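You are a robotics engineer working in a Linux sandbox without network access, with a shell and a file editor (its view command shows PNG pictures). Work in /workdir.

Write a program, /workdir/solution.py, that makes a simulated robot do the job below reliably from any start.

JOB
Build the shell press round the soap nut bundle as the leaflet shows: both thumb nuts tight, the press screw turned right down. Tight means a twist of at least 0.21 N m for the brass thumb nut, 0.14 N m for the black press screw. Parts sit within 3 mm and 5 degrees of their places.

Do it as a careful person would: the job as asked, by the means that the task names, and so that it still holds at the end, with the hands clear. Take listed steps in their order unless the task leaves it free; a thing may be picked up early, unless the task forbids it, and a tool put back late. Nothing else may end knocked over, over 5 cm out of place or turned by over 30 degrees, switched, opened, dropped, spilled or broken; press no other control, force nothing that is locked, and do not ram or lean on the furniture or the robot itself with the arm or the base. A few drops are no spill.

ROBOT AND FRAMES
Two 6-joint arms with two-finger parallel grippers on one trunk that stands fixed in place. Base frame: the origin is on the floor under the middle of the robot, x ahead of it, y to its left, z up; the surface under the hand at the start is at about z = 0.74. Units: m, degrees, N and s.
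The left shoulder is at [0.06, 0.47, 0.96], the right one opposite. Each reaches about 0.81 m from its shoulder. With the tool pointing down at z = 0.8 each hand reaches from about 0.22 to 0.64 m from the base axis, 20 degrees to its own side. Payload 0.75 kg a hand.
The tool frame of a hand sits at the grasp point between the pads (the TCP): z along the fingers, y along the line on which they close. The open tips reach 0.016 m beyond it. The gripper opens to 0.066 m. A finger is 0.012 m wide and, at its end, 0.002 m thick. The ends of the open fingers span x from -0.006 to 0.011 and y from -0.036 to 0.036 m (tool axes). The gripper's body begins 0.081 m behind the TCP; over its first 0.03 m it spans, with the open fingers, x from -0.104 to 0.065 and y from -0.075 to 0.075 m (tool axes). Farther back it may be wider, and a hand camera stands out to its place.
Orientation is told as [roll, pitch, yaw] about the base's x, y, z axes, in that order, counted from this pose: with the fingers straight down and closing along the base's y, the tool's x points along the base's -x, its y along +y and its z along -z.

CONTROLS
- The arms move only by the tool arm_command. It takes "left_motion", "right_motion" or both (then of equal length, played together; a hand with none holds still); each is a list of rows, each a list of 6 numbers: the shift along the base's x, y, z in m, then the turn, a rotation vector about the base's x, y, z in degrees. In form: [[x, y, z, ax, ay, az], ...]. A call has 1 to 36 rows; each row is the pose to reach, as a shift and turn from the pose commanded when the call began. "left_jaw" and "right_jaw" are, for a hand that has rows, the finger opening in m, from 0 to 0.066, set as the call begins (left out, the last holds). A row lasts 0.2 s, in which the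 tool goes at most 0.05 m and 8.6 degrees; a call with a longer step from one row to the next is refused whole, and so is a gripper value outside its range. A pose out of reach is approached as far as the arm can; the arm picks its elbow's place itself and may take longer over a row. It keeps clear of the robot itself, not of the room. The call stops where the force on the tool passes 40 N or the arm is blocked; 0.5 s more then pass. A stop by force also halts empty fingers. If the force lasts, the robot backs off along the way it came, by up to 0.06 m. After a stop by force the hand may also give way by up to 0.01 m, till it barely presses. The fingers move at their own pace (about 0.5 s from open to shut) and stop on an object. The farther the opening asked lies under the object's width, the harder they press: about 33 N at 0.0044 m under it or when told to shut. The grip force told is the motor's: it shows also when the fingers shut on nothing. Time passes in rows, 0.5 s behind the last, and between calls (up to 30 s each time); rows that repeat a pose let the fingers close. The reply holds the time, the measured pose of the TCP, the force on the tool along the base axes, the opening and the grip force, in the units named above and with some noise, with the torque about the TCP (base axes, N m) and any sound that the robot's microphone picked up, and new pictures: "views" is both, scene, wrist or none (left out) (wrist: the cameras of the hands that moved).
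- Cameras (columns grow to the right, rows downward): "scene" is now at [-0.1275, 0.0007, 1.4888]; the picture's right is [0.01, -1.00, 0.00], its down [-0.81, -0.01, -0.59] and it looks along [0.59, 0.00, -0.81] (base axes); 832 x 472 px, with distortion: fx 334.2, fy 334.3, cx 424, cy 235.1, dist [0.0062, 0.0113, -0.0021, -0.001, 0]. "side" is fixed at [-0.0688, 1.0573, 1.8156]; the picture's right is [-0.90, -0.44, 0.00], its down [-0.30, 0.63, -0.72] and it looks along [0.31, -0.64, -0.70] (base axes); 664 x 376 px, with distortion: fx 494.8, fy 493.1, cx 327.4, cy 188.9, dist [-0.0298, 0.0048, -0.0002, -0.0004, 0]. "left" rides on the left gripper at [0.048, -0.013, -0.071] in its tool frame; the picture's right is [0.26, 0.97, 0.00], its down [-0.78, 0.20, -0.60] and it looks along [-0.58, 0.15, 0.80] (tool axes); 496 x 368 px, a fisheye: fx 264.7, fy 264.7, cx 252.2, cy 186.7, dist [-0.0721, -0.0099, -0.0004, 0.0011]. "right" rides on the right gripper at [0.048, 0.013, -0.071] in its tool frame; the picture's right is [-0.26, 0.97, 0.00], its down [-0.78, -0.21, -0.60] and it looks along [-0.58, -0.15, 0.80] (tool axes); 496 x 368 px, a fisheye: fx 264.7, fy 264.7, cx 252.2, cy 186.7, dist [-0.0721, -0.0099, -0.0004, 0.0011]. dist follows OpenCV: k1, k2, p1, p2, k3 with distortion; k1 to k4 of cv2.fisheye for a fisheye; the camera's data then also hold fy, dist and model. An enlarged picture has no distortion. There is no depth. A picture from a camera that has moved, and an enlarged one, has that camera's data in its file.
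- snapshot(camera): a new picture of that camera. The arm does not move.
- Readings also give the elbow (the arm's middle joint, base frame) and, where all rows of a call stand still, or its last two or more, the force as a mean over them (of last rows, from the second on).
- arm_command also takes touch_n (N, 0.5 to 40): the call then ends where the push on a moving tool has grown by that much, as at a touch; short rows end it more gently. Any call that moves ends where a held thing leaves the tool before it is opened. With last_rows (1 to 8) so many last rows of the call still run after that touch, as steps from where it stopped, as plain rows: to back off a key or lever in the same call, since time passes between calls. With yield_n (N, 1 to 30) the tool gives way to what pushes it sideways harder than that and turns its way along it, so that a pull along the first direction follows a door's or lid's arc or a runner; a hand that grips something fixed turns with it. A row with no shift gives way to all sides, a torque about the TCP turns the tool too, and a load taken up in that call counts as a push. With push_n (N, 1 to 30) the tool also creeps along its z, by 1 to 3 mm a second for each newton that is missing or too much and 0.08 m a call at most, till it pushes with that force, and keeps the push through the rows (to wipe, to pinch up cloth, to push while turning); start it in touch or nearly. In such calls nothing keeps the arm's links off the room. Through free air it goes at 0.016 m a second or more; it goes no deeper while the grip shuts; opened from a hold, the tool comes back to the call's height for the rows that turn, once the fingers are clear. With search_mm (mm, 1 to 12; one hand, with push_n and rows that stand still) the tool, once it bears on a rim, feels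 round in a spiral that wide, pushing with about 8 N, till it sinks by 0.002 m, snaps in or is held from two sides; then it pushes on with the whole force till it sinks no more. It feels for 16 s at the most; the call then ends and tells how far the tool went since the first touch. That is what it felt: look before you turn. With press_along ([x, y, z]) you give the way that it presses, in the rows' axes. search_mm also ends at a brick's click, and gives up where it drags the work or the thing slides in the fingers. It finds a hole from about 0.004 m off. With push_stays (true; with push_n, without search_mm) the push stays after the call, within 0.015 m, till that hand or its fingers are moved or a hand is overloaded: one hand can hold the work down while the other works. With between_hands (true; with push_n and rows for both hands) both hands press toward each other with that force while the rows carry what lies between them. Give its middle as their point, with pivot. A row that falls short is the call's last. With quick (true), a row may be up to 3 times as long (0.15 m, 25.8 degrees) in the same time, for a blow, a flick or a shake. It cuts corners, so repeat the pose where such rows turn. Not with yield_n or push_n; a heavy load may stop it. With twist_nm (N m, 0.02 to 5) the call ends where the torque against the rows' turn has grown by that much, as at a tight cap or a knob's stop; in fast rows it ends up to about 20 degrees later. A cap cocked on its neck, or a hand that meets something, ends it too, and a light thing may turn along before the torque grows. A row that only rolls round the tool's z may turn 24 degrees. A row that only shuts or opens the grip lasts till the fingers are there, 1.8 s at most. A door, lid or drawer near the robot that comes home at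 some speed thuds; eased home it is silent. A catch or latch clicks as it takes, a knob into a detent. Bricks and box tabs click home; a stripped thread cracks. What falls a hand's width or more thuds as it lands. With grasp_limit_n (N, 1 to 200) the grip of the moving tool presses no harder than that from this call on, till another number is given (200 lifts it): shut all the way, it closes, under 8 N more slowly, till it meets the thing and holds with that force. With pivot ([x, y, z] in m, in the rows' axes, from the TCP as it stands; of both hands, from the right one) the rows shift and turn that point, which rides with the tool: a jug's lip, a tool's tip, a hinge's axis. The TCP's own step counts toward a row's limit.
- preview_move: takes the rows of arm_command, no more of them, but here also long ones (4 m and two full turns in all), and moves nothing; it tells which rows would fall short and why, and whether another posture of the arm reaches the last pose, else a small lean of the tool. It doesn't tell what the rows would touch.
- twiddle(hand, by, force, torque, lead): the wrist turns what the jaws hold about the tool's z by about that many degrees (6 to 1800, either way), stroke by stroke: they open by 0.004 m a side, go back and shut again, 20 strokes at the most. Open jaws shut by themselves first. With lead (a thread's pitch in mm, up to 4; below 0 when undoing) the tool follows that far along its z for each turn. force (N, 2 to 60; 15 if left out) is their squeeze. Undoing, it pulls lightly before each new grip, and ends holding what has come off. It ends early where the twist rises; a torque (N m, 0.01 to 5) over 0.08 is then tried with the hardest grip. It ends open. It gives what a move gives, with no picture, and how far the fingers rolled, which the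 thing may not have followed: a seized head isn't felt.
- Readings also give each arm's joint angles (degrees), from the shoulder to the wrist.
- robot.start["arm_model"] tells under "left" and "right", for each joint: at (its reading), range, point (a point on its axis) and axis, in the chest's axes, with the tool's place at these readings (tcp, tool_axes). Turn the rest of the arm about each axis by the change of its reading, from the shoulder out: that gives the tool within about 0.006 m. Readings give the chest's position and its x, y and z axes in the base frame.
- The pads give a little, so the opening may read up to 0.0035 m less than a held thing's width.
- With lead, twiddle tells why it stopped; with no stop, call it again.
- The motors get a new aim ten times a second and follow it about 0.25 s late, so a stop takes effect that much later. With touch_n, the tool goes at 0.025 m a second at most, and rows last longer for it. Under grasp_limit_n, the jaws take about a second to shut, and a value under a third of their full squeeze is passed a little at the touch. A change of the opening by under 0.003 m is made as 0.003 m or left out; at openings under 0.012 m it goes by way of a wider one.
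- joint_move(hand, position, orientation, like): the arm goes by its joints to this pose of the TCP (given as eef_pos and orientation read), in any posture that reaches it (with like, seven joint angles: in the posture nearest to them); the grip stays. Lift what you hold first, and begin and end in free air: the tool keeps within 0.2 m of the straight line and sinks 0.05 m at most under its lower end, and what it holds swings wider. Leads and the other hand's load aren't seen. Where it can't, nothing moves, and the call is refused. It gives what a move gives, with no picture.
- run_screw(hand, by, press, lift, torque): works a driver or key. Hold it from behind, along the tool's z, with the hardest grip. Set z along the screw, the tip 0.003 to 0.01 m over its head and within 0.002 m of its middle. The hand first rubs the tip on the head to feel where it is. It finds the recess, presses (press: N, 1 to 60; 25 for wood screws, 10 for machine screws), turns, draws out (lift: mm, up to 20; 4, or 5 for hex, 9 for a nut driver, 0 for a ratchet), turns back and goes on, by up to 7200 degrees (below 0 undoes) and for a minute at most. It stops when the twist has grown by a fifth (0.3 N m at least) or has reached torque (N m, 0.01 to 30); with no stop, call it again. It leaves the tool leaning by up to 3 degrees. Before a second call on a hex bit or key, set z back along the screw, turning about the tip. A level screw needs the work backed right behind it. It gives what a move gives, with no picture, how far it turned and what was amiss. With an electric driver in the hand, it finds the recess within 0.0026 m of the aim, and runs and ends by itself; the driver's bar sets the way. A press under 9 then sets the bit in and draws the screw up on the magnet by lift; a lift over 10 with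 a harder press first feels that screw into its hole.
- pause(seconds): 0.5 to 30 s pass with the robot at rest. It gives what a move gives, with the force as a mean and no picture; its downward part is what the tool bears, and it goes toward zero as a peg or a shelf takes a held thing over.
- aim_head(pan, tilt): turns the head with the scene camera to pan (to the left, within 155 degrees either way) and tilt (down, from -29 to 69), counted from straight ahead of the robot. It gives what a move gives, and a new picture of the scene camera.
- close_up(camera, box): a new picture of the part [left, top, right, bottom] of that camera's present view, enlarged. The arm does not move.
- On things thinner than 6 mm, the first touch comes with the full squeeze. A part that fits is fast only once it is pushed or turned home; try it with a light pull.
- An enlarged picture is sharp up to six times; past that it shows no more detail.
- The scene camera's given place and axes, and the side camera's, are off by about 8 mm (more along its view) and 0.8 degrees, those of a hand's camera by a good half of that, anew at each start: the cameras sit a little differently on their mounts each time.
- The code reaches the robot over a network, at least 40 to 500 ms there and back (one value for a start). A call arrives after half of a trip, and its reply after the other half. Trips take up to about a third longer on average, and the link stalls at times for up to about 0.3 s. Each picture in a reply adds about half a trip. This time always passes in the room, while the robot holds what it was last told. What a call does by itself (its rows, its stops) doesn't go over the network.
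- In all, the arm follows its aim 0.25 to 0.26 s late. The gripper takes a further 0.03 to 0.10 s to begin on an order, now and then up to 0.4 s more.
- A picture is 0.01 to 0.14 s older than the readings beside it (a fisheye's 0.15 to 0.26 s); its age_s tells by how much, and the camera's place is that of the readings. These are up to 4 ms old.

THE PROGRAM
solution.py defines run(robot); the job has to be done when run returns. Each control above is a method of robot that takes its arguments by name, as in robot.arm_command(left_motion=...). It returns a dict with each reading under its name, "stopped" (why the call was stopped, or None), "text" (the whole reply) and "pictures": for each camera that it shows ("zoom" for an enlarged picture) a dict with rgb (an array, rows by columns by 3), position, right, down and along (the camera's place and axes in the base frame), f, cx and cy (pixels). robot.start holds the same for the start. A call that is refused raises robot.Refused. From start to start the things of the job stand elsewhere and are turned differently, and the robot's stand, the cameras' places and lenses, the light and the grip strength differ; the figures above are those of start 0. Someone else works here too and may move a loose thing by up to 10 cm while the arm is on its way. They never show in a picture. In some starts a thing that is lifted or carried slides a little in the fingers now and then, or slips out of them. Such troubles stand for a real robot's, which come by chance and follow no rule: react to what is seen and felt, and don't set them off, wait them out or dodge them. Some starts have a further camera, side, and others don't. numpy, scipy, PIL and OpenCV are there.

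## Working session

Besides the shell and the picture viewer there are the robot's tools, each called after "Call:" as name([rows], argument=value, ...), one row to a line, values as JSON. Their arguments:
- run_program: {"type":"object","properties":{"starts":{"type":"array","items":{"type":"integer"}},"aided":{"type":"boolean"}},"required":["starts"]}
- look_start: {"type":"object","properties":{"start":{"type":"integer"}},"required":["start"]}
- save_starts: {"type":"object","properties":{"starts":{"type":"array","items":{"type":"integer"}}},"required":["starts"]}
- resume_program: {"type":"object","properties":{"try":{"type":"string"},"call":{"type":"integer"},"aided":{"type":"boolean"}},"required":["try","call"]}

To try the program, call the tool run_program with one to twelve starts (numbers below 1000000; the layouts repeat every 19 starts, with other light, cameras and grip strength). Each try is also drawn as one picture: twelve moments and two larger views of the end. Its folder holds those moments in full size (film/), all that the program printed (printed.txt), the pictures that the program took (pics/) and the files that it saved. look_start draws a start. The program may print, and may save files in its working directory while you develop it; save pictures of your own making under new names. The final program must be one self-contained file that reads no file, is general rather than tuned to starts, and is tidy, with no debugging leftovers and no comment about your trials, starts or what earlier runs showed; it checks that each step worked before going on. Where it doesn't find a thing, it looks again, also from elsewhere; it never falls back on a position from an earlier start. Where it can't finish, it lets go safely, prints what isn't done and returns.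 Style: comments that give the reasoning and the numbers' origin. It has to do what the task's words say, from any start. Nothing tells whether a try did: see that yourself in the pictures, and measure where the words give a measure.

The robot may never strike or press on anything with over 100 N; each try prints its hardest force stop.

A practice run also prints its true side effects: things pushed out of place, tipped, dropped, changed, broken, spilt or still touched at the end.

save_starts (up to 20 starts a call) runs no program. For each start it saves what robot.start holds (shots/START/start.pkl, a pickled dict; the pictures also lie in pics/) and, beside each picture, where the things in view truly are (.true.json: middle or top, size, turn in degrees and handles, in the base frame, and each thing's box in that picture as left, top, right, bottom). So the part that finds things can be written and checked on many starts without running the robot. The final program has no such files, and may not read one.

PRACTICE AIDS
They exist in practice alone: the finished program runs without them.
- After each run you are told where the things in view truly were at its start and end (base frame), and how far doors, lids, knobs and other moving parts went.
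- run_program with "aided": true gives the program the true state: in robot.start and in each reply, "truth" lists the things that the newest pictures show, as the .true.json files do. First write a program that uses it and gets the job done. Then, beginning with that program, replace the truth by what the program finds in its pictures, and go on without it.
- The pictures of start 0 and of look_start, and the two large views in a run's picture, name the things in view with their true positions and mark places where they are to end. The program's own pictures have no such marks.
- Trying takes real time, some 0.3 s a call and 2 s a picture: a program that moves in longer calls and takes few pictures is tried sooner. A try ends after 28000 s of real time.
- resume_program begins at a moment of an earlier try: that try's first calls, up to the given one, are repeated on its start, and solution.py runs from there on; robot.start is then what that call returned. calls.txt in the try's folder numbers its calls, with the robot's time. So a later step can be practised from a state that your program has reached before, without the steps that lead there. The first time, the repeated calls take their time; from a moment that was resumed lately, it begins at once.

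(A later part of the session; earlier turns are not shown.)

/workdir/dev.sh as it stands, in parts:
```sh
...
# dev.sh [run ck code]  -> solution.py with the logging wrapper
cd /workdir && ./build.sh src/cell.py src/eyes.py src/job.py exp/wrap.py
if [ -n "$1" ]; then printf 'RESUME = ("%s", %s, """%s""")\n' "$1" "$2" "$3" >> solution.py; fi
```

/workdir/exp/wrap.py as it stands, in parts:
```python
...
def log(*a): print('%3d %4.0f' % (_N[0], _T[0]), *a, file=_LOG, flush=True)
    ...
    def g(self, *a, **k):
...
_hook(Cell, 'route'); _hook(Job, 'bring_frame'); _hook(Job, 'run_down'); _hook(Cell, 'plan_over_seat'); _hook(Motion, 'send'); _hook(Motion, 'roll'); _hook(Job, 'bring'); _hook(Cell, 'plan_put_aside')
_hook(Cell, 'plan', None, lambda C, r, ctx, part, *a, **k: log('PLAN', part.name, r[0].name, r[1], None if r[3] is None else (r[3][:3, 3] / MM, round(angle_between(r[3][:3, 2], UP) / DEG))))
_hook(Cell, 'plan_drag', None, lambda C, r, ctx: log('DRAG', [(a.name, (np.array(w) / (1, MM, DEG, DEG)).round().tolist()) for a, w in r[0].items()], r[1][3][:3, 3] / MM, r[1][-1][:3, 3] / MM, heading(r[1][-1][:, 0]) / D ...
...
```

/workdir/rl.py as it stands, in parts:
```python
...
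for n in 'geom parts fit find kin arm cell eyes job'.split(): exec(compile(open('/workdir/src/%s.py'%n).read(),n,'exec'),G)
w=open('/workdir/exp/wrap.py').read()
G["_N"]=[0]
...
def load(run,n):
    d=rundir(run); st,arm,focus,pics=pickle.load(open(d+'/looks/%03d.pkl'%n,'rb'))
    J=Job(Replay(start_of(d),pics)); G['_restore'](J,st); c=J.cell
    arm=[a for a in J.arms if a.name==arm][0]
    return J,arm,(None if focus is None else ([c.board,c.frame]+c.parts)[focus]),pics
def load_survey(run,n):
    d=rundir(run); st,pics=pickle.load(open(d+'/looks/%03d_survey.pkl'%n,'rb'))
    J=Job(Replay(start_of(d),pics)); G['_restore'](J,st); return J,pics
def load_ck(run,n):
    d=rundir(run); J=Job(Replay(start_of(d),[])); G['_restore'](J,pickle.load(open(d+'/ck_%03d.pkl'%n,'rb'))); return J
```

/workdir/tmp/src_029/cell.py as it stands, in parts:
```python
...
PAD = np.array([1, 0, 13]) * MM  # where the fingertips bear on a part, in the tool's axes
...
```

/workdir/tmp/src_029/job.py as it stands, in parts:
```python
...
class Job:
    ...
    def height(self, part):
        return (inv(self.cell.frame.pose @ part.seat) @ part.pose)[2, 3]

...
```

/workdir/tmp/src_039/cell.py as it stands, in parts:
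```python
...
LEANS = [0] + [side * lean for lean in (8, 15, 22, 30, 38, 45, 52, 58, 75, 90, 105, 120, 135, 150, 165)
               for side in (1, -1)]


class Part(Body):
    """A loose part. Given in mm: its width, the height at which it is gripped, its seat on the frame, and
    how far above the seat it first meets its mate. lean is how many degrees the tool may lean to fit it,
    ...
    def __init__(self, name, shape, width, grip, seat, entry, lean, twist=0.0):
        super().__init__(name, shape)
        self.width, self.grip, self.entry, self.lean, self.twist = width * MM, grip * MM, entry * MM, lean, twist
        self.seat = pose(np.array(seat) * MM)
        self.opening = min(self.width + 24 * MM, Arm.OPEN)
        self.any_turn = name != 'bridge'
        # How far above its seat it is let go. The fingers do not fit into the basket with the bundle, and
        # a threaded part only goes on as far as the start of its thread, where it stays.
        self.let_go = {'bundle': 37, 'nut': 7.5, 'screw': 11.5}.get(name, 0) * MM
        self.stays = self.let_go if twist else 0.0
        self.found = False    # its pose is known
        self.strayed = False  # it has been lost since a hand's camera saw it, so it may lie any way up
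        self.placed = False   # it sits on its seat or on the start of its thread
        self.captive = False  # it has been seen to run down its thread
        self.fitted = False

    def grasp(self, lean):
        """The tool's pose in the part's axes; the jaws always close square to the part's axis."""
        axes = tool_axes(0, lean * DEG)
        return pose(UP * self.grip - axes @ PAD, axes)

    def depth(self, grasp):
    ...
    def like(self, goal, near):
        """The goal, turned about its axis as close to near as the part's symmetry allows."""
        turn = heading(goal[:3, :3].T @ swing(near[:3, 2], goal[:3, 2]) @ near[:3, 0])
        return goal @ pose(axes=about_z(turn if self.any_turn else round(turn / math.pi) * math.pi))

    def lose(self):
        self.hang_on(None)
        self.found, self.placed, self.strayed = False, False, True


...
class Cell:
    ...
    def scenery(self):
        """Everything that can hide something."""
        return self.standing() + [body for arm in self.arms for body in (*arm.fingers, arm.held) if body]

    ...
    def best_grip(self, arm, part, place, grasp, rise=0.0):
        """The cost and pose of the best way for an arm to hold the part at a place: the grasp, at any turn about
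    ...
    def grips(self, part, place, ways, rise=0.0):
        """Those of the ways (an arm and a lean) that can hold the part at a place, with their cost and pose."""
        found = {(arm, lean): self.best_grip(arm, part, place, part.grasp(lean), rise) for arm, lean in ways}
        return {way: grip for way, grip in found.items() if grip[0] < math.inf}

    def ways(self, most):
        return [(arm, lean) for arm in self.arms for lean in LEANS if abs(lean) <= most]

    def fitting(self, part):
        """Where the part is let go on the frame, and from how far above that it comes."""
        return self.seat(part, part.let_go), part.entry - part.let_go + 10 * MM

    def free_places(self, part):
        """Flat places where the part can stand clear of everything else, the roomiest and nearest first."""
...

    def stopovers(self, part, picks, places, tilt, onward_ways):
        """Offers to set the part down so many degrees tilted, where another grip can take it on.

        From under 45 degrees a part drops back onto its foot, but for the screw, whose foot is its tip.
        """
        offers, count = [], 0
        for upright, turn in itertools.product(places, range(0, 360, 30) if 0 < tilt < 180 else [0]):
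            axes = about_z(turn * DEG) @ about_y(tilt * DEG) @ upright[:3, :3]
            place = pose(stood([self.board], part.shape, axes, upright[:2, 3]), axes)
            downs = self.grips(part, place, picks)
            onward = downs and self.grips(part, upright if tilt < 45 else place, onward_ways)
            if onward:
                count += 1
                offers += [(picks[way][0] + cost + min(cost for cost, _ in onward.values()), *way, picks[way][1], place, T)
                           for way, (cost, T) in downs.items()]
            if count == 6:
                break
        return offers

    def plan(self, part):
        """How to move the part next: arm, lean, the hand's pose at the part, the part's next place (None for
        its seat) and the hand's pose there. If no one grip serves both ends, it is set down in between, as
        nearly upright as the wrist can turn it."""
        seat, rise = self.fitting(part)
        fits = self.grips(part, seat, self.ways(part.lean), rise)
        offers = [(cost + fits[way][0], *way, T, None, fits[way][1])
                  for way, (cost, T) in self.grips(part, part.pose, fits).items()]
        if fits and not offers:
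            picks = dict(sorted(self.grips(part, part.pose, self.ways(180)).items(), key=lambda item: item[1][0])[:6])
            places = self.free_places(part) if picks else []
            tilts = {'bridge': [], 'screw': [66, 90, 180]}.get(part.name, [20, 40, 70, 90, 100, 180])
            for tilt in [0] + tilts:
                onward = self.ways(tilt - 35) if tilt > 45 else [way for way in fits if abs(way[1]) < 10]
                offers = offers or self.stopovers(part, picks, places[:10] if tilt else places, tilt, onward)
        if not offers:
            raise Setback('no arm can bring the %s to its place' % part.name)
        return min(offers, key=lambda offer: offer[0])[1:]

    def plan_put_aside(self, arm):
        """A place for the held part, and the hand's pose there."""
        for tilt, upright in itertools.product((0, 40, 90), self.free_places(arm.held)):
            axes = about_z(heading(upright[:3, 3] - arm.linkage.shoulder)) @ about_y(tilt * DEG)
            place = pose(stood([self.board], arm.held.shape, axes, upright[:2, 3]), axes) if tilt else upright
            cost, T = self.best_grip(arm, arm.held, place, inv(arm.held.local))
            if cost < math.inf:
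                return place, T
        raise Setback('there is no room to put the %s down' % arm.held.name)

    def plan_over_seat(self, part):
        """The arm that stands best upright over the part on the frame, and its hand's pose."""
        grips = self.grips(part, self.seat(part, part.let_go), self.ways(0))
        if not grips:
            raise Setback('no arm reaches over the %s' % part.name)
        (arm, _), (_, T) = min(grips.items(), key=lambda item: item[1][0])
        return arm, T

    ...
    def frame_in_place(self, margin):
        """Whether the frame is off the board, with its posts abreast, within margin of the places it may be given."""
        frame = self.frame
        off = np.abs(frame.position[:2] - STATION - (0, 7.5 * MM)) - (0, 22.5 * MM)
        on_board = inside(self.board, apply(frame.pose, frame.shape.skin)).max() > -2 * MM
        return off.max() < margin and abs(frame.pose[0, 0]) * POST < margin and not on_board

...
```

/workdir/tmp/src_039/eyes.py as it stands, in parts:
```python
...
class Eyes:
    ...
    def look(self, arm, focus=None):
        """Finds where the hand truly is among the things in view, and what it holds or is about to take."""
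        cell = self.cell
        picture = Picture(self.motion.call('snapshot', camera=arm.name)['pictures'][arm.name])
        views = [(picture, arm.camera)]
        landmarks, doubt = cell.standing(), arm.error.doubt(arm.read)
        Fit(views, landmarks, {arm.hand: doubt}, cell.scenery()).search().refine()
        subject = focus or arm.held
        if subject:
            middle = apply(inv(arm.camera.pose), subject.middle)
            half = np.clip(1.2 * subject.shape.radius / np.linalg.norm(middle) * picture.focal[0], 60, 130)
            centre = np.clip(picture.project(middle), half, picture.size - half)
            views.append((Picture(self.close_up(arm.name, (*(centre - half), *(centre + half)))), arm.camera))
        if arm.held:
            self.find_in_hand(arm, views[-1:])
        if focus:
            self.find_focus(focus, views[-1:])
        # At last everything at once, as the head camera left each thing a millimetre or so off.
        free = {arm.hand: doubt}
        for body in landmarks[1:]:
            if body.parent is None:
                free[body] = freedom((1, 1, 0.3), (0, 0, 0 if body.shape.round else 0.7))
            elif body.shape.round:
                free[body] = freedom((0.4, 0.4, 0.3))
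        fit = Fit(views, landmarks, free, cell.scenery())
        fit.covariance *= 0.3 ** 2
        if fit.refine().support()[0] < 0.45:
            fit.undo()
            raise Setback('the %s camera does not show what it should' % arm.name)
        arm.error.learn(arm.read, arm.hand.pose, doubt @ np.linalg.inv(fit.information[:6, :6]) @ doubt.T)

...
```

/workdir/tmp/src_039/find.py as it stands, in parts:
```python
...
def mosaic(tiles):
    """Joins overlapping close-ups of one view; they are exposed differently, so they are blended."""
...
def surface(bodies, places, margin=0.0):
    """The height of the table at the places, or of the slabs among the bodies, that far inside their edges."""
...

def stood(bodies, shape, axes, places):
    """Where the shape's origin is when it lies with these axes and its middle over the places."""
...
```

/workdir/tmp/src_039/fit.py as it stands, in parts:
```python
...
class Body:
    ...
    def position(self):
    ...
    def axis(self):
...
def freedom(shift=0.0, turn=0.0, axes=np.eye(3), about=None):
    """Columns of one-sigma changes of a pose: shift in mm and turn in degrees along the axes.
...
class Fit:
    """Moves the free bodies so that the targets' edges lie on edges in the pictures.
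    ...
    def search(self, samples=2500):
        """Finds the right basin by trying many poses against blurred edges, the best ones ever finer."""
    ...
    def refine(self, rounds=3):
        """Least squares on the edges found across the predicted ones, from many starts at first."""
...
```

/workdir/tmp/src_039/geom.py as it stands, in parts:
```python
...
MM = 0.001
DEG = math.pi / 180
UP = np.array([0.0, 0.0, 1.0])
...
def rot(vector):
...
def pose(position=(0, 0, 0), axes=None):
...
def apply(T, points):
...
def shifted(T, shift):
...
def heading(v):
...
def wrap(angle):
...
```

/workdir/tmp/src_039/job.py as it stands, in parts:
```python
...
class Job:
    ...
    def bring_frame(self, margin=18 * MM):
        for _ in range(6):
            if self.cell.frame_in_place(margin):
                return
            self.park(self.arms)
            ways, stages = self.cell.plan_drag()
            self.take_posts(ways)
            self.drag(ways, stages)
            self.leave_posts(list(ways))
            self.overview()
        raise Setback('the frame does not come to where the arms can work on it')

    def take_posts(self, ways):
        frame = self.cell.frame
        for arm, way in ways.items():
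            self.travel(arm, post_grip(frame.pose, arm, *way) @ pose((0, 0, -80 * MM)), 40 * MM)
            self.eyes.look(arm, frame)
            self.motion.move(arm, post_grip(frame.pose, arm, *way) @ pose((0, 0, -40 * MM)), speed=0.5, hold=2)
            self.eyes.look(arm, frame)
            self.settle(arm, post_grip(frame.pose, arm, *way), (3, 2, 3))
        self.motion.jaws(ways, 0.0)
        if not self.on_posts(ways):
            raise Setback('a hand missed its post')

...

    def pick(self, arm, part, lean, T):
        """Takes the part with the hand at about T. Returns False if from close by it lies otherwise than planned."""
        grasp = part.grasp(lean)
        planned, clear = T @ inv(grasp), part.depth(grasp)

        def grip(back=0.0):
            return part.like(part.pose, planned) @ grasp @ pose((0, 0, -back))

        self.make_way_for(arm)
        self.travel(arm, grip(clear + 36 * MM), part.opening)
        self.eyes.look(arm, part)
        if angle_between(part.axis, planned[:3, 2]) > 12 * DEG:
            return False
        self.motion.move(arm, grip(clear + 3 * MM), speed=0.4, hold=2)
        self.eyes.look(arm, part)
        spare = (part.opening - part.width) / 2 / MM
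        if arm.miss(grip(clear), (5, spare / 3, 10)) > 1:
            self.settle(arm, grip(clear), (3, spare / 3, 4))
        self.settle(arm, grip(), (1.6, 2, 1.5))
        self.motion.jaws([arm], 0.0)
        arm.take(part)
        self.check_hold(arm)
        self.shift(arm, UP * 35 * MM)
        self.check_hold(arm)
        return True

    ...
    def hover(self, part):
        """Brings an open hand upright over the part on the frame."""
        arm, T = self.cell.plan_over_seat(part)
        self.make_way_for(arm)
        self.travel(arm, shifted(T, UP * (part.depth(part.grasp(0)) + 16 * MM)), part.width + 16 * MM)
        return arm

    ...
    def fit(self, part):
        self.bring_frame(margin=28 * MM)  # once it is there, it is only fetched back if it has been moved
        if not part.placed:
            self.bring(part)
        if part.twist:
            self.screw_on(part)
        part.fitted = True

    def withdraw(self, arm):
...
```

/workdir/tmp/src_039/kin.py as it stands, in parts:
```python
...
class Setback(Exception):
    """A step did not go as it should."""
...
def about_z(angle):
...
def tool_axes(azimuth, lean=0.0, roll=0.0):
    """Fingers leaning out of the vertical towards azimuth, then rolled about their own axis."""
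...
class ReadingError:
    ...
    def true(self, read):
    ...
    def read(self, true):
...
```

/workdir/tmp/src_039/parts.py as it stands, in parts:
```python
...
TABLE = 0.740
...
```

View /workdir/tmp/m.png

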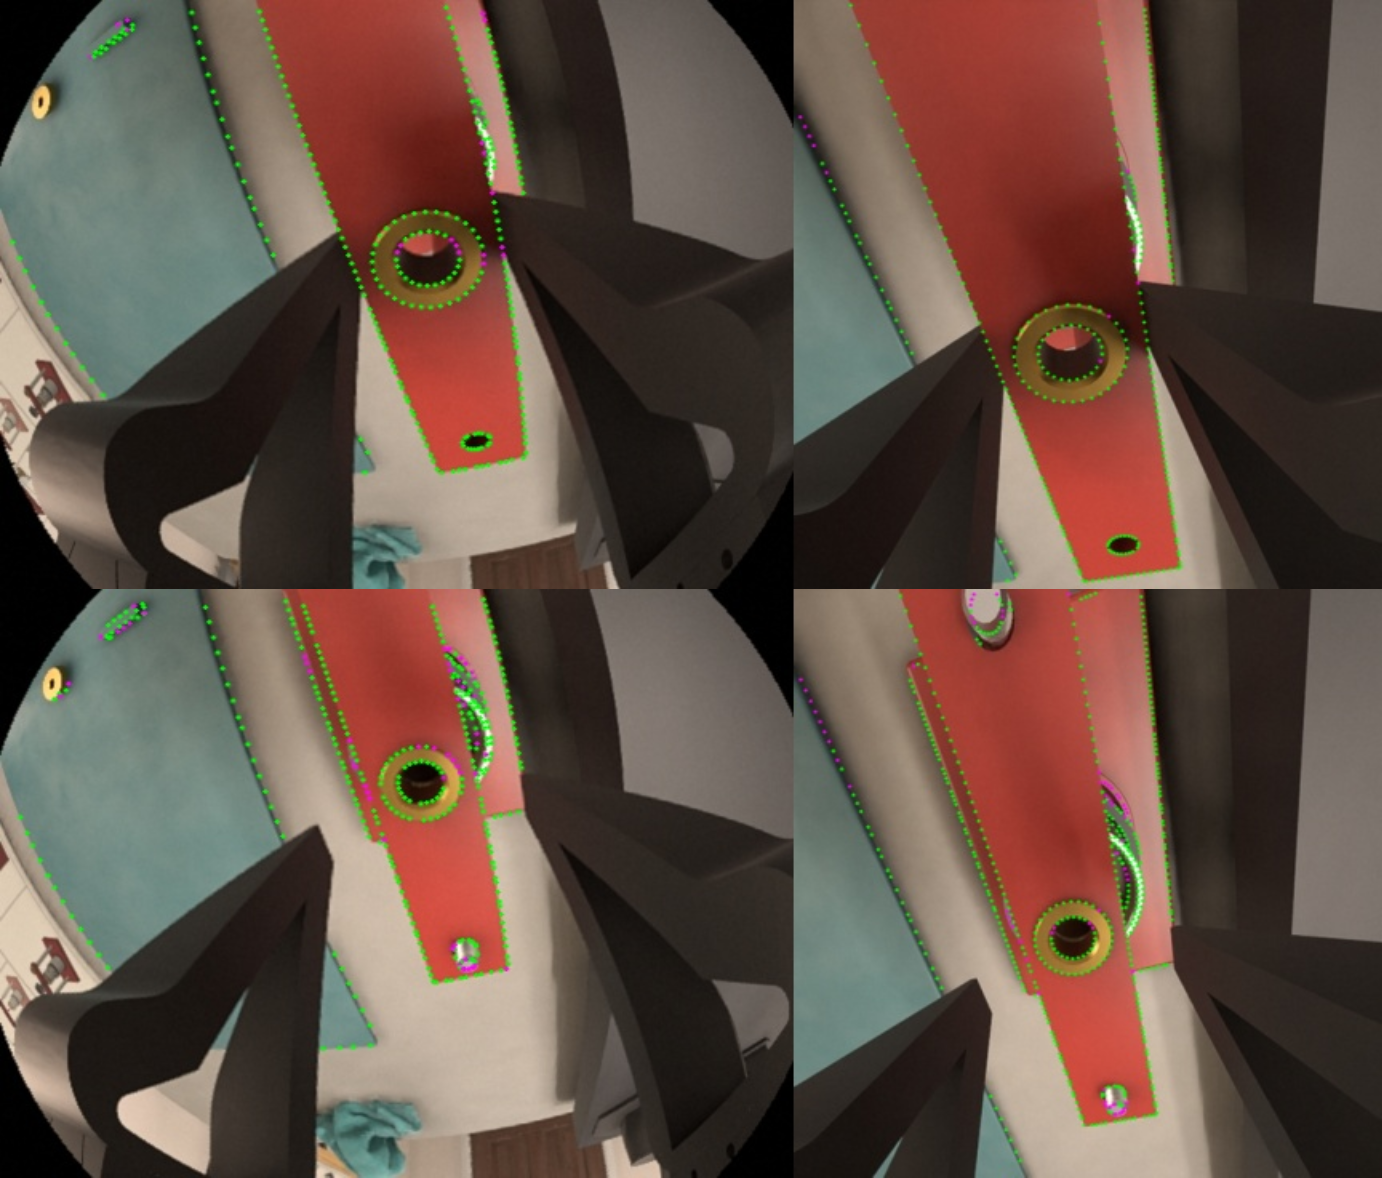

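```bash
cd /workdir && python3 - <<'EOF'
import re
def sub(path, old, new, count=1):
    s=open(path).read(); assert s.count(old)>=1, (path, old); open(path,'w').write(s.replace(old,new,count))
# eyes
sub('src/eyes.py', """        Fit(views, landmarks, {arm.hand: doubt}, cell.scenery()).search().refine()
""", """        steady = [body for body in landmarks if body is not focus or body.parent is None]
        Fit(views, steady, {arm.hand: doubt}, cell.scenery()).search().refine()
""")
sub('src/eyes.py', """        # At last everything at once, as the head camera left each thing a millimetre or so off.
        free = {arm.hand: doubt}
        for body in landmarks[1:]:
            if body.parent is None:
                free[body] = freedom((1, 1, 0.3), (0, 0, 0 if body.shape.round else 0.7))
            elif body.shape.round:
                free[body] = freedom((0.4, 0.4, 0.3))
""", """        # At last everything at once, as the head camera left each thing a millimetre or so off. The heights
        # of the frame and of what is fitted to it are known, and they keep the hand's height from drifting.
        free = {arm.hand: doubt, cell.frame: freedom((1, 1, 0), (0, 0, 0.7))}
        for part in landmarks[2:]:
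            if part.parent is None:
                free[part] = freedom((1, 1, 0.3), (0, 0, 0 if part.shape.round else 0.7))
            elif not part.fitted:
                free[part] = freedom((1, 1, 2))
            elif part.has_play:
                free[part] = freedom((0.4, 0.4, 0))
""")
# cell
sub('src/cell.py', """        self.any_turn = name != 'bridge'
""", """        self.any_turn = name != 'bridge'
        self.has_play = self.any_turn and not twist  # on its seat, it may lie a millimetre or two off centre
""")
sub('src/cell.py', """    def lose(self):
""", """    def bed_down(self):
        \"\"\"Counts the part as fitted: from now on it is known to lie level, at its seat's height.\"\"\"
        aside = (self.local - self.seat)[:3, 3] * (1, 1, 0) * self.has_play
        self.local, self.fitted = shifted(self.like(self.seat, self.local), aside), True

    def lose(self):
""")
# job
sub('src/job.py', """        for _ in range(6):
            if self.cell.frame_in_place(margin):
                return
""", """        frame = self.cell.frame
        for _ in range(6):
            if self.cell.frame_in_place(margin):
                frame.pose = pose((*frame.position[:2], TABLE), about_z(heading(frame.pose[:, 0])))
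                return
""")
sub('src/job.py', "        part.fitted = True\n", "        part.bed_down()\n")
EOF
grep -n "def shifted" -A4 src/geom.py; grep -n "def heading" -A4 src/geom.py; ./lg.sh 039_start20 300 330 260
```

```text
63:def shifted(T, shift):
64-    return pose(T[:3, 3] + shift, T[:3, :3])
65-
66-
67-def swing(a, b):
78:def heading(v):
79-    return math.atan2(v[1], v[0])
80-
81-
82-def wrap(angle):
300 524 l [436.2 192.5 786.2] o16.7 F[-1 2 5] w[-2 52 -3] 
301 526 l [435.1 192.9 817. ] o16.7 F[0 0 -4] w[-2 57 -3] ram[-241.3 153.3 -54.1] 
301 526 == insert left
302 531 l [268.8 -37.8 901.6] o16.7 F[0 -1 1] w[-2 83 4] ram[-0.3 3.4 30.4] 
303 532 l [268.8 -37.8 901.2] o16.7 F[1 -1 2] w[-2 83 4] ram[-0.3 3.4 30. ] 
305 532 LOOK l d[0. 0.2 -0.3 -0. -0.2 -0.1] sup 0.78/560 | ram sup 0.97/109 d[-0. -0.4 0.3 -0. -0.4 0. ] TRUE[267 -35 878] y72 t1
306 535 l [266.5 -37.8 893.2] o16.7 F[1 -2 2] w[-2 82 4] ram[-0.6 0.7 21.8] 
307 537 l [266.7 -38.8 892.3] o16.7 F[-1 4 1] w[-2 82 4] ram[0.4 0.9 20.9] 
308 538 l [265.8 -37.6 890.5] o16.7 F[-2 3 -2] w[-2 82 4] ram[-0.9 -0.2 19.1] 
309 540 l [266.3 -38.9 892.1] o16.7 F[4 -8 0] w[-2 82 4] ram[0.6 0.5 20.7] 
309 540 settled [-0.8 0.2 1.3] rot [0. -0.1 -0.2]
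311 540 LOOK l d[0.8 -0.2 -0.4 0. 0.2 -0. ] sup 0.82/568 | ram sup 0.95/109 d[0. 0. -0. -0.1 0. 0. ] TRUE[264 -36 869] y72 t0
312 544 l [266.7 -38.4 884. ] o16.7 F[1 0 1] w[-2 80 4] ram[-0.3 0.3 12.5] 
313 546 l [266.9 -39. 872.3] o16.7 F[0 -1 2] w[-2 78 4] ram[0.3 0.5 0.8] 
313 546 == release left
314 547 l [266.5 -38.1 872. ] o16.7 F[1 -1 -1] w[-2 78 4] ram[-0.6 0. 0.5] 
315 548 l [266.7 -37.8 870.9] o31.9 F[4 -8 -1] w[-2 78 4] 
316 550 l [267.4 -38.7 900.9] o31.9 F[0 -1 -3] w[-2 83 4] 
316 550 == check_placed left ram
318 550 LOOK l d[-0.2 0.4 -0.4 -0.2 -0. -0.1] sup 0.72/738 | ram sup 0.90/106 d[0.3 -0.1 -0.6 -0.2 0.3 0. ] [266.7 -37.6 833.7] t0.3 seat[-0.1 0.3 -0. ] t0.3 TRUE[264 -35 849] y72 t0
318 550 == fit bridge
318 550 !! SETBACK in plan : no arm can bring the bridge to its place
318 550 == recover
319 553 l [267.6 -38.3 902.9] o31.9 F[0 -2 -1] w[-2 84 4] 
320 555 l [267.5 -37.8 903.2] o47.9 F[-2 4 -2] w[-2 84 4] 
321 557 l [267.7 -39.1 955.5] o47.9 F[1 -2 -1] w[-2 93 4] 
322 558 joint_m l [267.8 -38.4 951.6] o47.9 F[0 -1 2] w[-2 94 4] 
323 563 l [257.8 493.2 1055.6] o47.9 F[4 0 1] w[0 92 -10] 
324 564 l [248.5 497.3 1052.2] o47.9 F[3 0 2] w[0 92 -10] 
328 564 SURVEY fra[266. -36.8 739.5] t0.0 y-94.1 | bri[414.4 -139.9 755.9] t27.5 y72.9 | nut[572.3 -245.3 747.9] t0.0 | nut[530.4 -113.8 747.9] t0.0 | scr[608.5 -171.5 747.9] t0.0 y28.2
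328 564 TRUTH fra[264 -35 815] y-94 t0 | bri[411 -136 761] y75 t26 | nut[572 -241 755] y105 t0 | nut[529 -110 755] y-118 t0 | scr[607 -166 773] y-91 t0
328 564 == fit bridge
328 564 !! SETBACK in plan : no arm can bring the bridge to its place
328 564 == recover
File "solution.py", line 2183, in run
self.persist(functools.partial(self.fit, part), self.recover)
~~~~~~~~~~~~^^^^^^^^^^^^^^^^^^^^^^^^^^^^^^^^^^^^^^^^^^^^^^^^^
File "solution.py", line 2173, in persist
return step()
File "solution.py", line 2234, in g
try: r = f(self, *a, **k)
~^^^^^^^^^^^^^^^
File "solution.py", line 2141, in fit
self.bring(part)
~~~~~~~~~~^^^^^^
File "solution.py", line 2234, in g
try: r = f(self, *a, **k)
~^^^^^^^^^^^^^^^
File "solution.py", line 2046, in bring
arm, lean, T, place, planned = self.cell.plan(part)
~~~~~~~~~~~~~~^^^^^^
File "solution.py", line 2234, in g
try: r = f(self, *a, **k)
~^^^^^^^^^^^^^^^
File "solution.py", line 1504, in plan
raise Setback('no arm can bring the %s to its place' % part.name)
<run_path>.Setback: no arm can bring the bridge to its place

During handling of the above exception, another exception occurred:

Traceback (most recent call last):
File "solution.py", line 2335, in run
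J.run()
~~~~~^^
File "solution.py", line 2188, in run
self.recover()
~~~~~~~~~~~~^^
File "solution.py", line 2234, in g
try: r = f(self, *a, **k)
~^^^^^^^^^^^^^^^
File "solution.py", line 2161, in recover
self.overview()
~~~~~~~~~~~~~^^
File "solution.py", line 1822, in overview
self.eyes.survey()
~~~~~~~~~~~~~~~~^^
File "solution.py", line 2234, in g
try: r = f(self, *a, **k)
~^^^^^^^^^^^^^^^
File "solution.py", line 1648, in survey
survey = Survey(mosaic([self.close_up('scene', (*(m - half), *(m + half))) for m in middles]))
~~~~~~~~~~~~~^^^^^^^^^^^^^^^^^^^^^^^^^^^^^^^^^^^^^
File "solution.py", line 1628, in close_up
return self.motion.call('close_up', camera=camera, box=[int(v) for v in box])['pictures']['zoom']
~~~~~~~~~~~~~~~~^^^^^^^^^^^^^^^^^^^^^^^^^^^^^^^^^^^^^^^^^^^^^^^^^^^^^^
File "solution.py", line 2239, in g
if after: after(self, r, ctx, *a, **k)
~~~~~^^^^^^^^^^^^^^^^^^^^^^^
File "solution.py", line 2252, in _call_after
if _BAD[0] > 12 or _T[0] > 3000: raise RuntimeError('dev limit')
^^^^^^^^^^^^^^^^^^^^^^^^^^^^^^^
RuntimeError: dev limit
```

```bash
cd /workdir && grep "TRUTH\|DRAG\|PLAN\|SETBACK" runs/039_start20/log.txt | cut -c1-330 | head -20; ls runs/039_start20 runs/039_start20/pics | head -30
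```

```text
 11    9   TRUTH fra[527  73 823] y164 t0 | cup[644 196 770] y-79 t0 | sie[563 323 756] y-97 t0 | bas[518 187 772] y-91 t0 | bun[502 257 763] y74 t0 | ram[434 198 763] y96 t0 | bri[ 413 -135  761] y75 t26 | nut[ 573 -240  755] y105 t0 | nut[ 530 -109  755] y-118 t0 | scr[ 609 -166  773] y-91 t0
 11    9 DRAG [('left', [-1.0, 70.0, 37.0, -24.0]), ('right', [1.0, 70.0, 37.0, -24.0])] [396.6  14.8 742.6] [260. -40. 740.] -90.0
 43   75   TRUTH fra[448  38 823] y-161 t0 | cup[643 196 770] y-79 t0 | sie[562 323 756] y-97 t0 | bas[517 186 772] y-91 t0 | bun[501 257 763] y74 t0 | ram[433 197 763] y96 t0 | bri[ 412 -136  761] y75 t26 | nut[ 572 -240  755] y105 t0 | nut[ 530 -109  755] y-118 t0 | scr[ 608 -166  773] y-91 t0
 43   75 DRAG [('left', [-1.0, 82.0, 37.0, -24.0]), ('right', [1.0, 82.0, 30.0, 0.0])] [356.6  -2.6 742.5] [260. -40. 740.] -90.00000000000001
 63  113 !! SETBACK in send : a move ended early: stopped in row 6 (right hand): the held thing left the tool; the commanded pose is now the measured one
 72  127   TRUTH fra[424  31 823] y-149 t0 | cup[642 196 770] y-79 t0 | sie[561 323 756] y-97 t0 | bas[516 186 772] y-91 t0 | bun[500 256 763] y74 t0 | ram[432 197 763] y96 t0 | bri[ 411 -136  761] y75 t26 | nut[ 572 -241  755] y105 t0 | nut[ 529 -109  755] y-118 t0 | scr[ 608 -166  773] y-91 t0
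 72  127 DRAG [('left', [-1.0, 82.0, 37.0, -12.0]), ('right', [1.0, 82.0, 30.0, 0.0])] [344.5  -5.8 742.6] [260. -40. 740.] -90.00000000000001
 93  167 !! SETBACK in send : a move ended early: stopped in row 5 (right hand): the held thing left the tool; the commanded pose is now the measured one
102  180   TRUTH fra[345   5 819] y-119 t3 | cup[642 196 770] y-79 t0 | sie[561 323 756] y-97 t0 | bas[515 186 772] y-91 t0 | bun[500 256 763] y74 t0 | ram[432 197 763] y96 t0 | bri[ 411 -136  761] y75 t26 | nut[ 572 -241  755] y105 t0 | nut[ 529 -110  755] y-118 t0 | scr[ 607 -166  773] y-91 t0
102  180 DRAG [('left', [-1.0, 82.0, 30.0, -12.0]), ('right', [1.0, 82.0, 30.0, 0.0])] [307.1 -18.7 740.7] [260. -40. 740.] -90.0
122  219 !! SETBACK in send : a move ended early: stopped in row 6 (right hand): the held thing left the tool; the commanded pose is now the measured one
131  232   TRUTH fra[295 -16 815] y-100 t0 | cup[642 196 770] y-79 t0 | sie[560 323 756] y-97 t0 | bas[515 186 772] y-91 t0 | bun[500 256 763] y74 t0 | ram[432 197 763] y96 t0 | bri[ 411 -136  761] y75 t26 | nut[ 572 -241  755] y105 t0 | nut[ 529 -110  755] y-118 t0 | scr[ 607 -166  773] y-91 t0
131  232 DRAG [('left', [-1.0, 82.0, 24.0, 24.0]), ('right', [1.0, 82.0, 24.0, 0.0])] [279.8 -28.8 739. ] [260. -40. 740.] -90.0
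159  282   TRUTH fra[264 -35 815] y-94 t0 | cup[642 196 770] y-79 t0 | sie[560 323 756] y-97 t0 | bas[515 186 772] y-91 t0 | bun[500 256 763] y74 t0 | ram[432 197 763] y96 t0 | bri[ 411 -136  761] y75 t26 | nut[ 572 -241  755] y105 t0 | nut[ 529 -110  755] y-118 t0 | scr[ 607 -166  773] y-91 t0
159  282 PLAN cup left -22 (array([294.8, 171.1, 740. ]), 0)
183  333 PLAN cup left 0 None
206  369 PLAN sieve left 8 None
231  411 PLAN basket left 0 None
256  449 PLAN bundle left 0 None
259  457 !! SETBACK in look : the bundle is not where it was
runs/039_start20:
calls.txt
ck_011.pkl
ck_029.pkl
ck_033.pkl
ck_043.pkl
ck_061.pkl
ck_063.pkl
ck_072.pkl
ck_088.pkl
ck_093.pkl
ck_102.pkl
ck_118.pkl
ck_122.pkl
ck_131.pkl
ck_146.pkl
ck_149.pkl
ck_159.pkl
ck_171.pkl
ck_178.pkl
ck_183.pkl
ck_193.pkl
ck_201.pkl
ck_204.pkl
ck_206.pkl
ck_217.pkl
ck_226.pkl
ck_229.pkl
ck_231.pkl
ck_241.pkl
```

```bash
cd /workdir && cat > tmp/t52.py <<'EOF'
from rl import *
J,pics=load_survey('039_start20',328)
P=mosaic(pics); cv2.imwrite('tmp/m.png',np.ascontiguousarray(P.rgb[...,::-1]).astype(np.uint8)); print(P.rgb.shape)
J=load_ck('039_start20',328); c=J.cell
print(c.parts[5].pose.round(3)); print(c.board.pose.round(3))
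EOF
export OMP_NUM_THREADS=1; export PYTHONPATH=/workdir:$PYTHONPATH; python3 tmp/t52.py; cat tmp/t21.py; python3 - <<'EOF'
import json,glob
for s in range(19):
    for f in glob.glob('/workdir/shots/%d/pics/*scene.true.json'%s):
        for t in json.load(open(f)) if isinstance(json.load(open(f)),list) else json.load(open(f)).get('things',[]):
            if 'bridge' in t.get('name',''): print(s,t.get('centre'),t.get('yaw'),t.get('tilt'))
EOF
```

```text
(913, 1631, 3)
[[ 0.29 -0.85 -0.43  0.41]
 [ 0.95  0.24  0.17 -0.14]
 [-0.04 -0.46  0.89  0.76]
 [ 0.    0.    0.    1.  ]]
[[-0.03  1.    0.    0.54]
 [-1.   -0.03  0.    0.03]
 [ 0.    0.    1.    0.74]
 [ 0.    0.    0.    1.  ]]
# offline planner check on the true layouts
import sys,time,os; sys.path.insert(0,'/workdir')
from devlib import *
globals().update(src(*['src/%s.py'%n for n in 'geom parts fit find kin arm cell eyes job'.split()]))
class R: pass
def setup(s):
    r=R(); r.start=pickle.load(open(f'shots/{s}/start.pkl','rb')); J=Job(r); c=J.cell
    for a in J.arms: a.read=a.hand.pose=J.rest_pose(a); a.expected=a.joints
    T=[t for t in json.load(open(f'shots/{s}/pics/000_scene.true.json'))['things'] if t['name'] in SHORT]
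    for b in [c.board,c.frame]+c.parts:
        t=next((t for t in T if SHORT[t['name']]==b.name),None)
        if not t: print('no truth',b.name); continue
        T.remove(t); b.found=True
        b.pose=pose(np.array(t['centre'])-[0,0,t['size'][2]/2],about_z(t['yaw']*DEG))
        if b.name in('ram','bundle','nut'): b.local[2,3]=max(b.local[2,3],.748)
        if b.name=='board': b.local[2,3]=TABLE
    return J,c
if __name__=='__main__':
  for s in map(int,sys.argv[1:]):
    J,c=setup(s); out=[]
    for rnd in range(6):
        if c.frame_in_place(18*MM): break
        t0=time.time()
        try: w,st=c.plan_drag()
        except Setback as e: out.append('DRAGFAIL'); break
        n=leading(lambda T: all(c.can_hold(T,a,v,6*MM) for a,v in w.items()) and c.hands_apart(T,w,6*MM),st)
        if len(w)==1: n=min(n,2)
        pts=np.vstack([apply(b.pose,b.shape.skin) for b in c.standing()[2:]+[c.stands]])
        room=min(-inside(Body('t',c.frame.shape,T),pts).max() for T in st[:n])
        out.append(' '.join(f'{a.name[0]}{v[0]:+d} h{v[1]/MM:.0f} l{v[2]/DEG:.0f} a{v[3]/DEG:.0f}' for a,v in w.items())+f' n{n} room{room/MM:.0f} {time.time()-t0:.0f}s')
        T=st[n-1]
        if len(w)==1:
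            p=list(w.values())[0][0]; T=shifted(c.frame.pose,T[:3,3]-c.frame.position)
        c.frame.pose=pose((*T[:2,3],surface([c.board],T[:3,3])),T[:3,:3])
    out.append('y%.0f'%(c.frame.position[1]/MM))
    if os.environ.get('DRAG'): print(s,' | '.join(out),flush=True); continue
    out=out[-1:]
    for p in c.parts:
        if not p.found: continue
        t0=time.time(); o=p.name[:3]
        try:
          for k in range(3):
            arm,lean,T_,place,pl=c.plan(p); o+=f' {arm.name[0]}{lean}'
            if place is None: break
            p.pose=place; o+='>(%.2f,%.2f)'%tuple(place[:2,3])
        except Setback as e: o+=' FAIL'
        p.hang_on(c.frame); p.local=p.seat; out.append(o+(f' {time.time()-t0:.0f}s' if time.time()-t0>6 else ''))
    print(s,' | '.join(out),flush=True)
0 [0.44, -0.286, 0.761] 76.0 9
1 [0.413, -0.135, 0.761] 75.0 26
2 [0.404, -0.196, 0.761] 173.0 10
3 [0.395, -0.186, 0.755] -52.0 0
4 [0.394, -0.305, 0.76] -2.0 23
5 [0.374, -0.157, 0.758] -173.0 8
6 [0.496, -0.381, 0.754] 166.0 11
7 [0.445, -0.18, 0.765] -90.0 0
8 [0.414, -0.175, 0.761] -55.0 14
9 [0.445, -0.18, 0.765] -90.0 0
10 [0.388, -0.231, 0.755] 72.0 0
11 [0.4, -0.172, 0.762] 95.0 16
12 [0.445, -0.38, 0.754] 119.0 5
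13 [0.393, -0.189, 0.755] 80.0 0
14 [0.439, -0.255, 0.765] -174.0 0
15 [0.369, -0.326, 0.761] 50.0 13
16 [0.397, -0.273, 0.755] 131.0 0
17 [0.403, -0.144, 0.763] 106.0 6
18 [0.342, -0.228, 0.754] -61.0 7
```

View /workdir/tmp/m.png

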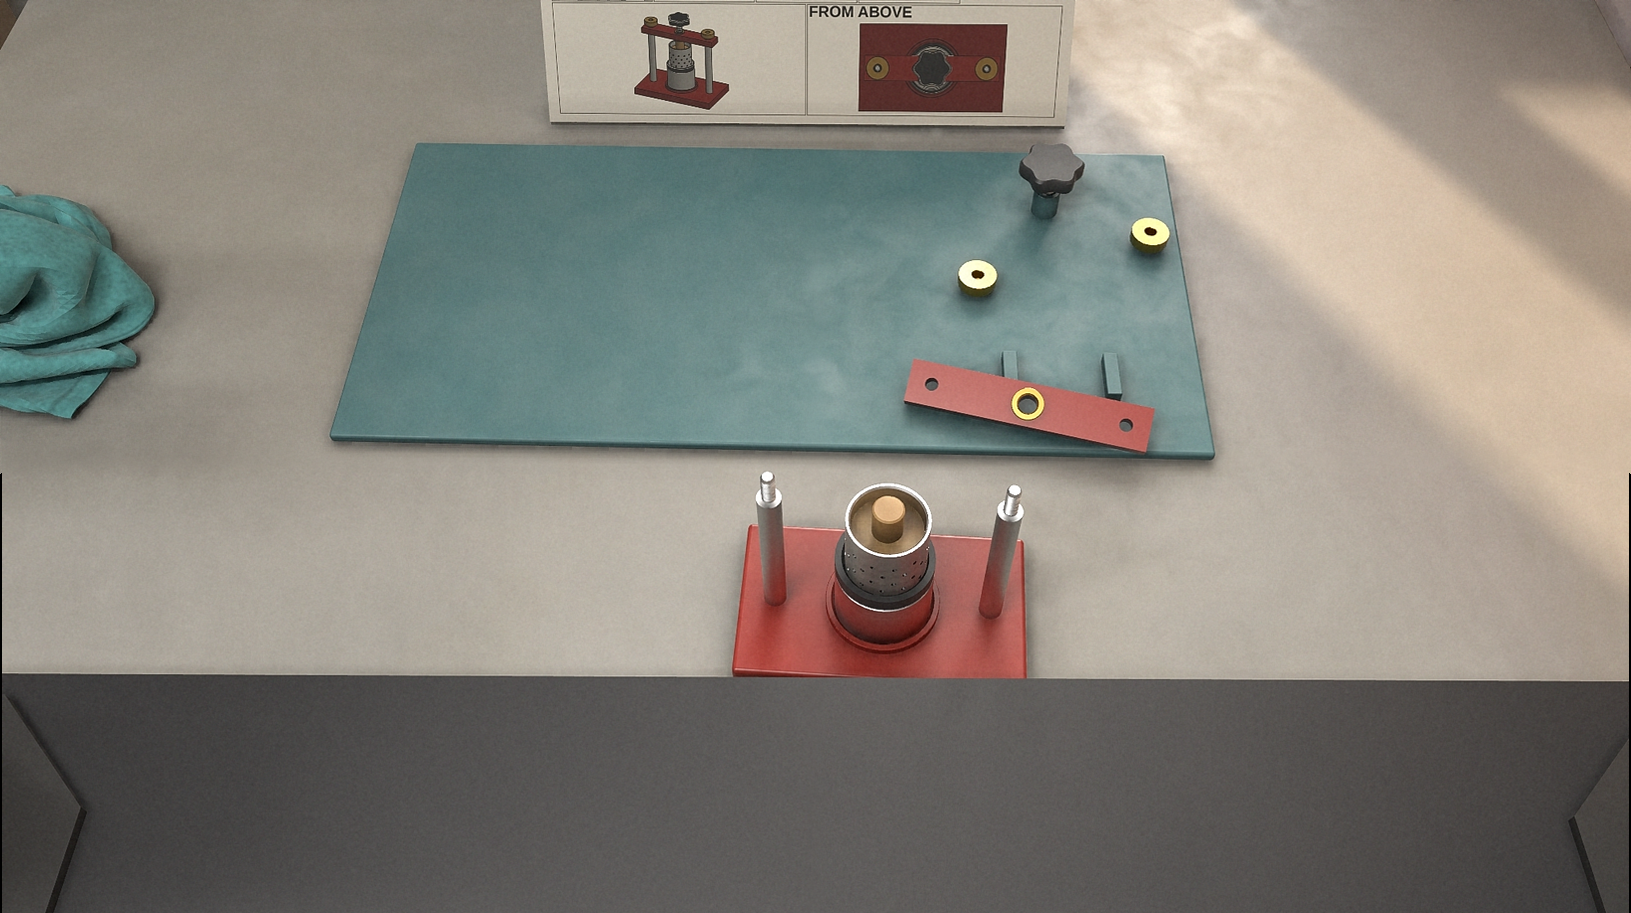

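```bash
cd /workdir && python3 - <<'EOF'
def sub(path, old, new, count=1):
    s=open(path).read(); assert s.count(old)>=1, (path, old); open(path,'w').write(s.replace(old,new,count))
sub('src/cell.py', '''    def grasp(self, lean):
        """The tool's pose in the part's axes; the jaws always close square to the part's axis."""
        axes = tool_axes(0, lean * DEG)
        return pose(UP * self.grip - axes @ PAD, axes)
''', '''    def grasp(self, lean=0, skew=0):
        """The tool's pose in the part's axes. The jaws close square to the part's axis, or so many degrees askew;
        then they bear on two of its edges, and go a little deeper to reach the lower one."""
        axes = rot([skew * DEG, 0, 0]) @ tool_axes(0, lean * DEG)
        return pose(UP * (self.grip - abs(skew) / 6 * MM) - axes @ PAD, axes)
''')
sub('src/cell.py', '''               for side in (1, -1)]

''', '''               for side in (1, -1)]
# The bridge may lie rolled against its rests. Up to 22 degrees askew, the slope of its diagonal, a squeeze rights it.
SKEWS = 0, 10, -10, 18, -18

''')
sub('src/cell.py', '''        """Those of the ways (an arm and a lean) that can hold the part at a place, with their cost and pose."""
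        found = {(arm, lean): self.best_grip(arm, part, place, part.grasp(lean), rise) for arm, lean in ways}
        return {way: grip for way, grip in found.items() if grip[0] < math.inf}

    def ways(self, most):
        return [(arm, lean) for arm in self.arms for lean in LEANS if abs(lean) <= most]
''', '''        """Those of the ways (arm, lean and skew) that can hold the part at a place, with their cost and pose."""
        found = {way: self.best_grip(way[0], part, place, part.grasp(*way[1:]), rise) for way in ways}
        return {way: grip for way, grip in found.items() if grip[0] < math.inf}

    def ways(self, most, skews=(0,)):
        return [way for way in itertools.product(self.arms, LEANS, skews) if abs(way[1]) <= most]
''')
s=open('src/cell.py').read()
a=s.index('    def stopovers('); b=s.index('    def plan_put_aside(')
s=s[:a]+'''    def stopovers(self, part, picks, places, tilt, onward_ways):
        """Offers to set the part down so many degrees tilted, where another grip can take it on.

        From under 45 degrees a part drops back onto its foot, but for the screw, whose foot is its tip.
        """
        offers, count = [], 0
        for upright, turn in itertools.product(places, range(0, 360, 30) if 0 < tilt < 180 else [0]):
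            axes = rot(about_z(turn * DEG)[:, 1] * tilt * DEG) @ upright[:3, :3]
            place = pose(stood([self.board], part.shape, axes, upright[:2, 3]), axes)
            rest = upright if tilt < 45 else place
            drop = apply(place, part.shape.middle)[2] - apply(rest, part.shape.middle)[2]
            downs = self.grips(part, place, picks) if drop < 15 * MM else {}
            onward = downs and self.grips(part, rest, onward_ways)
            if onward:
                count += 1
                further = drop / (3 * MM) + min(cost for cost, _ in onward.values())
                offers += [(picks[way][0] + cost + further, way, picks[way][1], place, T)
                           for way, (cost, T) in downs.items()]
            if count == 6:
                break
        return offers

    def plan(self, part):
        """How to move the part next: arm, grasp, the hand's pose at the part, the part's next place (None for
        its seat) and the hand's pose there. If no one grip serves both ends, it is set down in between, as
        nearly upright as the wrist can turn it."""
        seat, rise = self.fitting(part)
        fits = self.grips(part, seat, self.ways(part.lean), rise)
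        offers = [(cost + fits[way][0], way, T, None, fits[way][1])
                  for way, (cost, T) in self.grips(part, part.pose, fits).items()]
        if fits and not offers:
            picks = self.grips(part, part.pose, self.ways(180) if part.any_turn else self.ways(45, SKEWS))
            picks = dict(sorted(picks.items(), key=lambda item: item[1][0])[:6])
            places = self.free_places(part) if picks else []
            tilts = {'bridge': [12, 20], 'screw': [66, 90, 180]}.get(part.name, [20, 40, 70, 90, 100, 180])
            for tilt in [0] + tilts:
                onward = self.ways(tilt - 35) if tilt > 45 else [way for way in fits if abs(way[1]) < 10]
                offers = offers or self.stopovers(part, picks, places[:10] if tilt else places, tilt, onward)
        if not offers:
            raise Setback('no arm can bring the %s to its place' % part.name)
        _, (arm, lean, skew), *poses = min(offers, key=lambda offer: offer[0])
        return arm, part.grasp(lean, skew), *poses

'''+s[b:]
s=s.replace("(arm, _), (_, T) = min(grips.items()", "(arm, *_), (_, T) = min(grips.items()")
open('src/cell.py','w').write(s)
sub('src/job.py', '''    def pick(self, arm, part, lean, T):''', '''    def pick(self, arm, part, grasp, T):''')
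sub('src/job.py', '''        grasp = part.grasp(lean)
        planned, clear''', '''        planned, clear''')
sub('src/job.py', "arm, lean, T, place, planned = self.cell.plan(part)\n            if not self.pick(arm, part, lean, T):", "arm, grasp, T, place, planned = self.cell.plan(part)\n            if not self.pick(arm, part, grasp, T):")
s=open('src/job.py').read().replace('part.grasp(0)','part.grasp()'); open('src/job.py','w').write(s)
sub('exp/wrap.py', "log('PLAN', part.name, r[0].name, r[1], ", "log('PLAN', part.name, r[0].name, 'lean %.0f skew %.0f' % (math.atan2(r[1][0, 2], -r[1][2, 2]) / DEG, math.asin(r[1][2, 1]) / DEG), ")
EOF
cat > tmp/t53.py <<'EOF'
from rl import *
import time
J=load_ck('039_start20',328); c=J.cell; p=c.parts[5]
for k in range(3):
    t=time.time(); arm,g,T,place,pl=c.plan(p)
    print(arm.name,'lean %.0f skew %.0f' % (math.atan2(g[0, 2], -g[2, 2]) / DEG, math.asin(g[2, 1]) / DEG),T[:3,2].round(2), None if place is None else (place[:3,3].round(3),place[:3,2].round(2)),'%.1fs'%(time.time()-t))
    if place is None: break
    p.pose=pose((*place[:2,3],surface([c.board],place[:3,3])),about_z(heading(place[:,0])))
EOF
export OMP_NUM_THREADS=1; export PYTHONPATH=/workdir:$PYTHONPATH; python3 tmp/t53.py
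```

```text
right lean 8 skew 10 [ 0.31  0.01 -0.95] (array([0.44, 0.03, 0.76]), array([-0.18, -0.1 ,  0.98])) 3.0s
left lean 0 skew 0 [ 0.  0. -1.] None 0.2s
```

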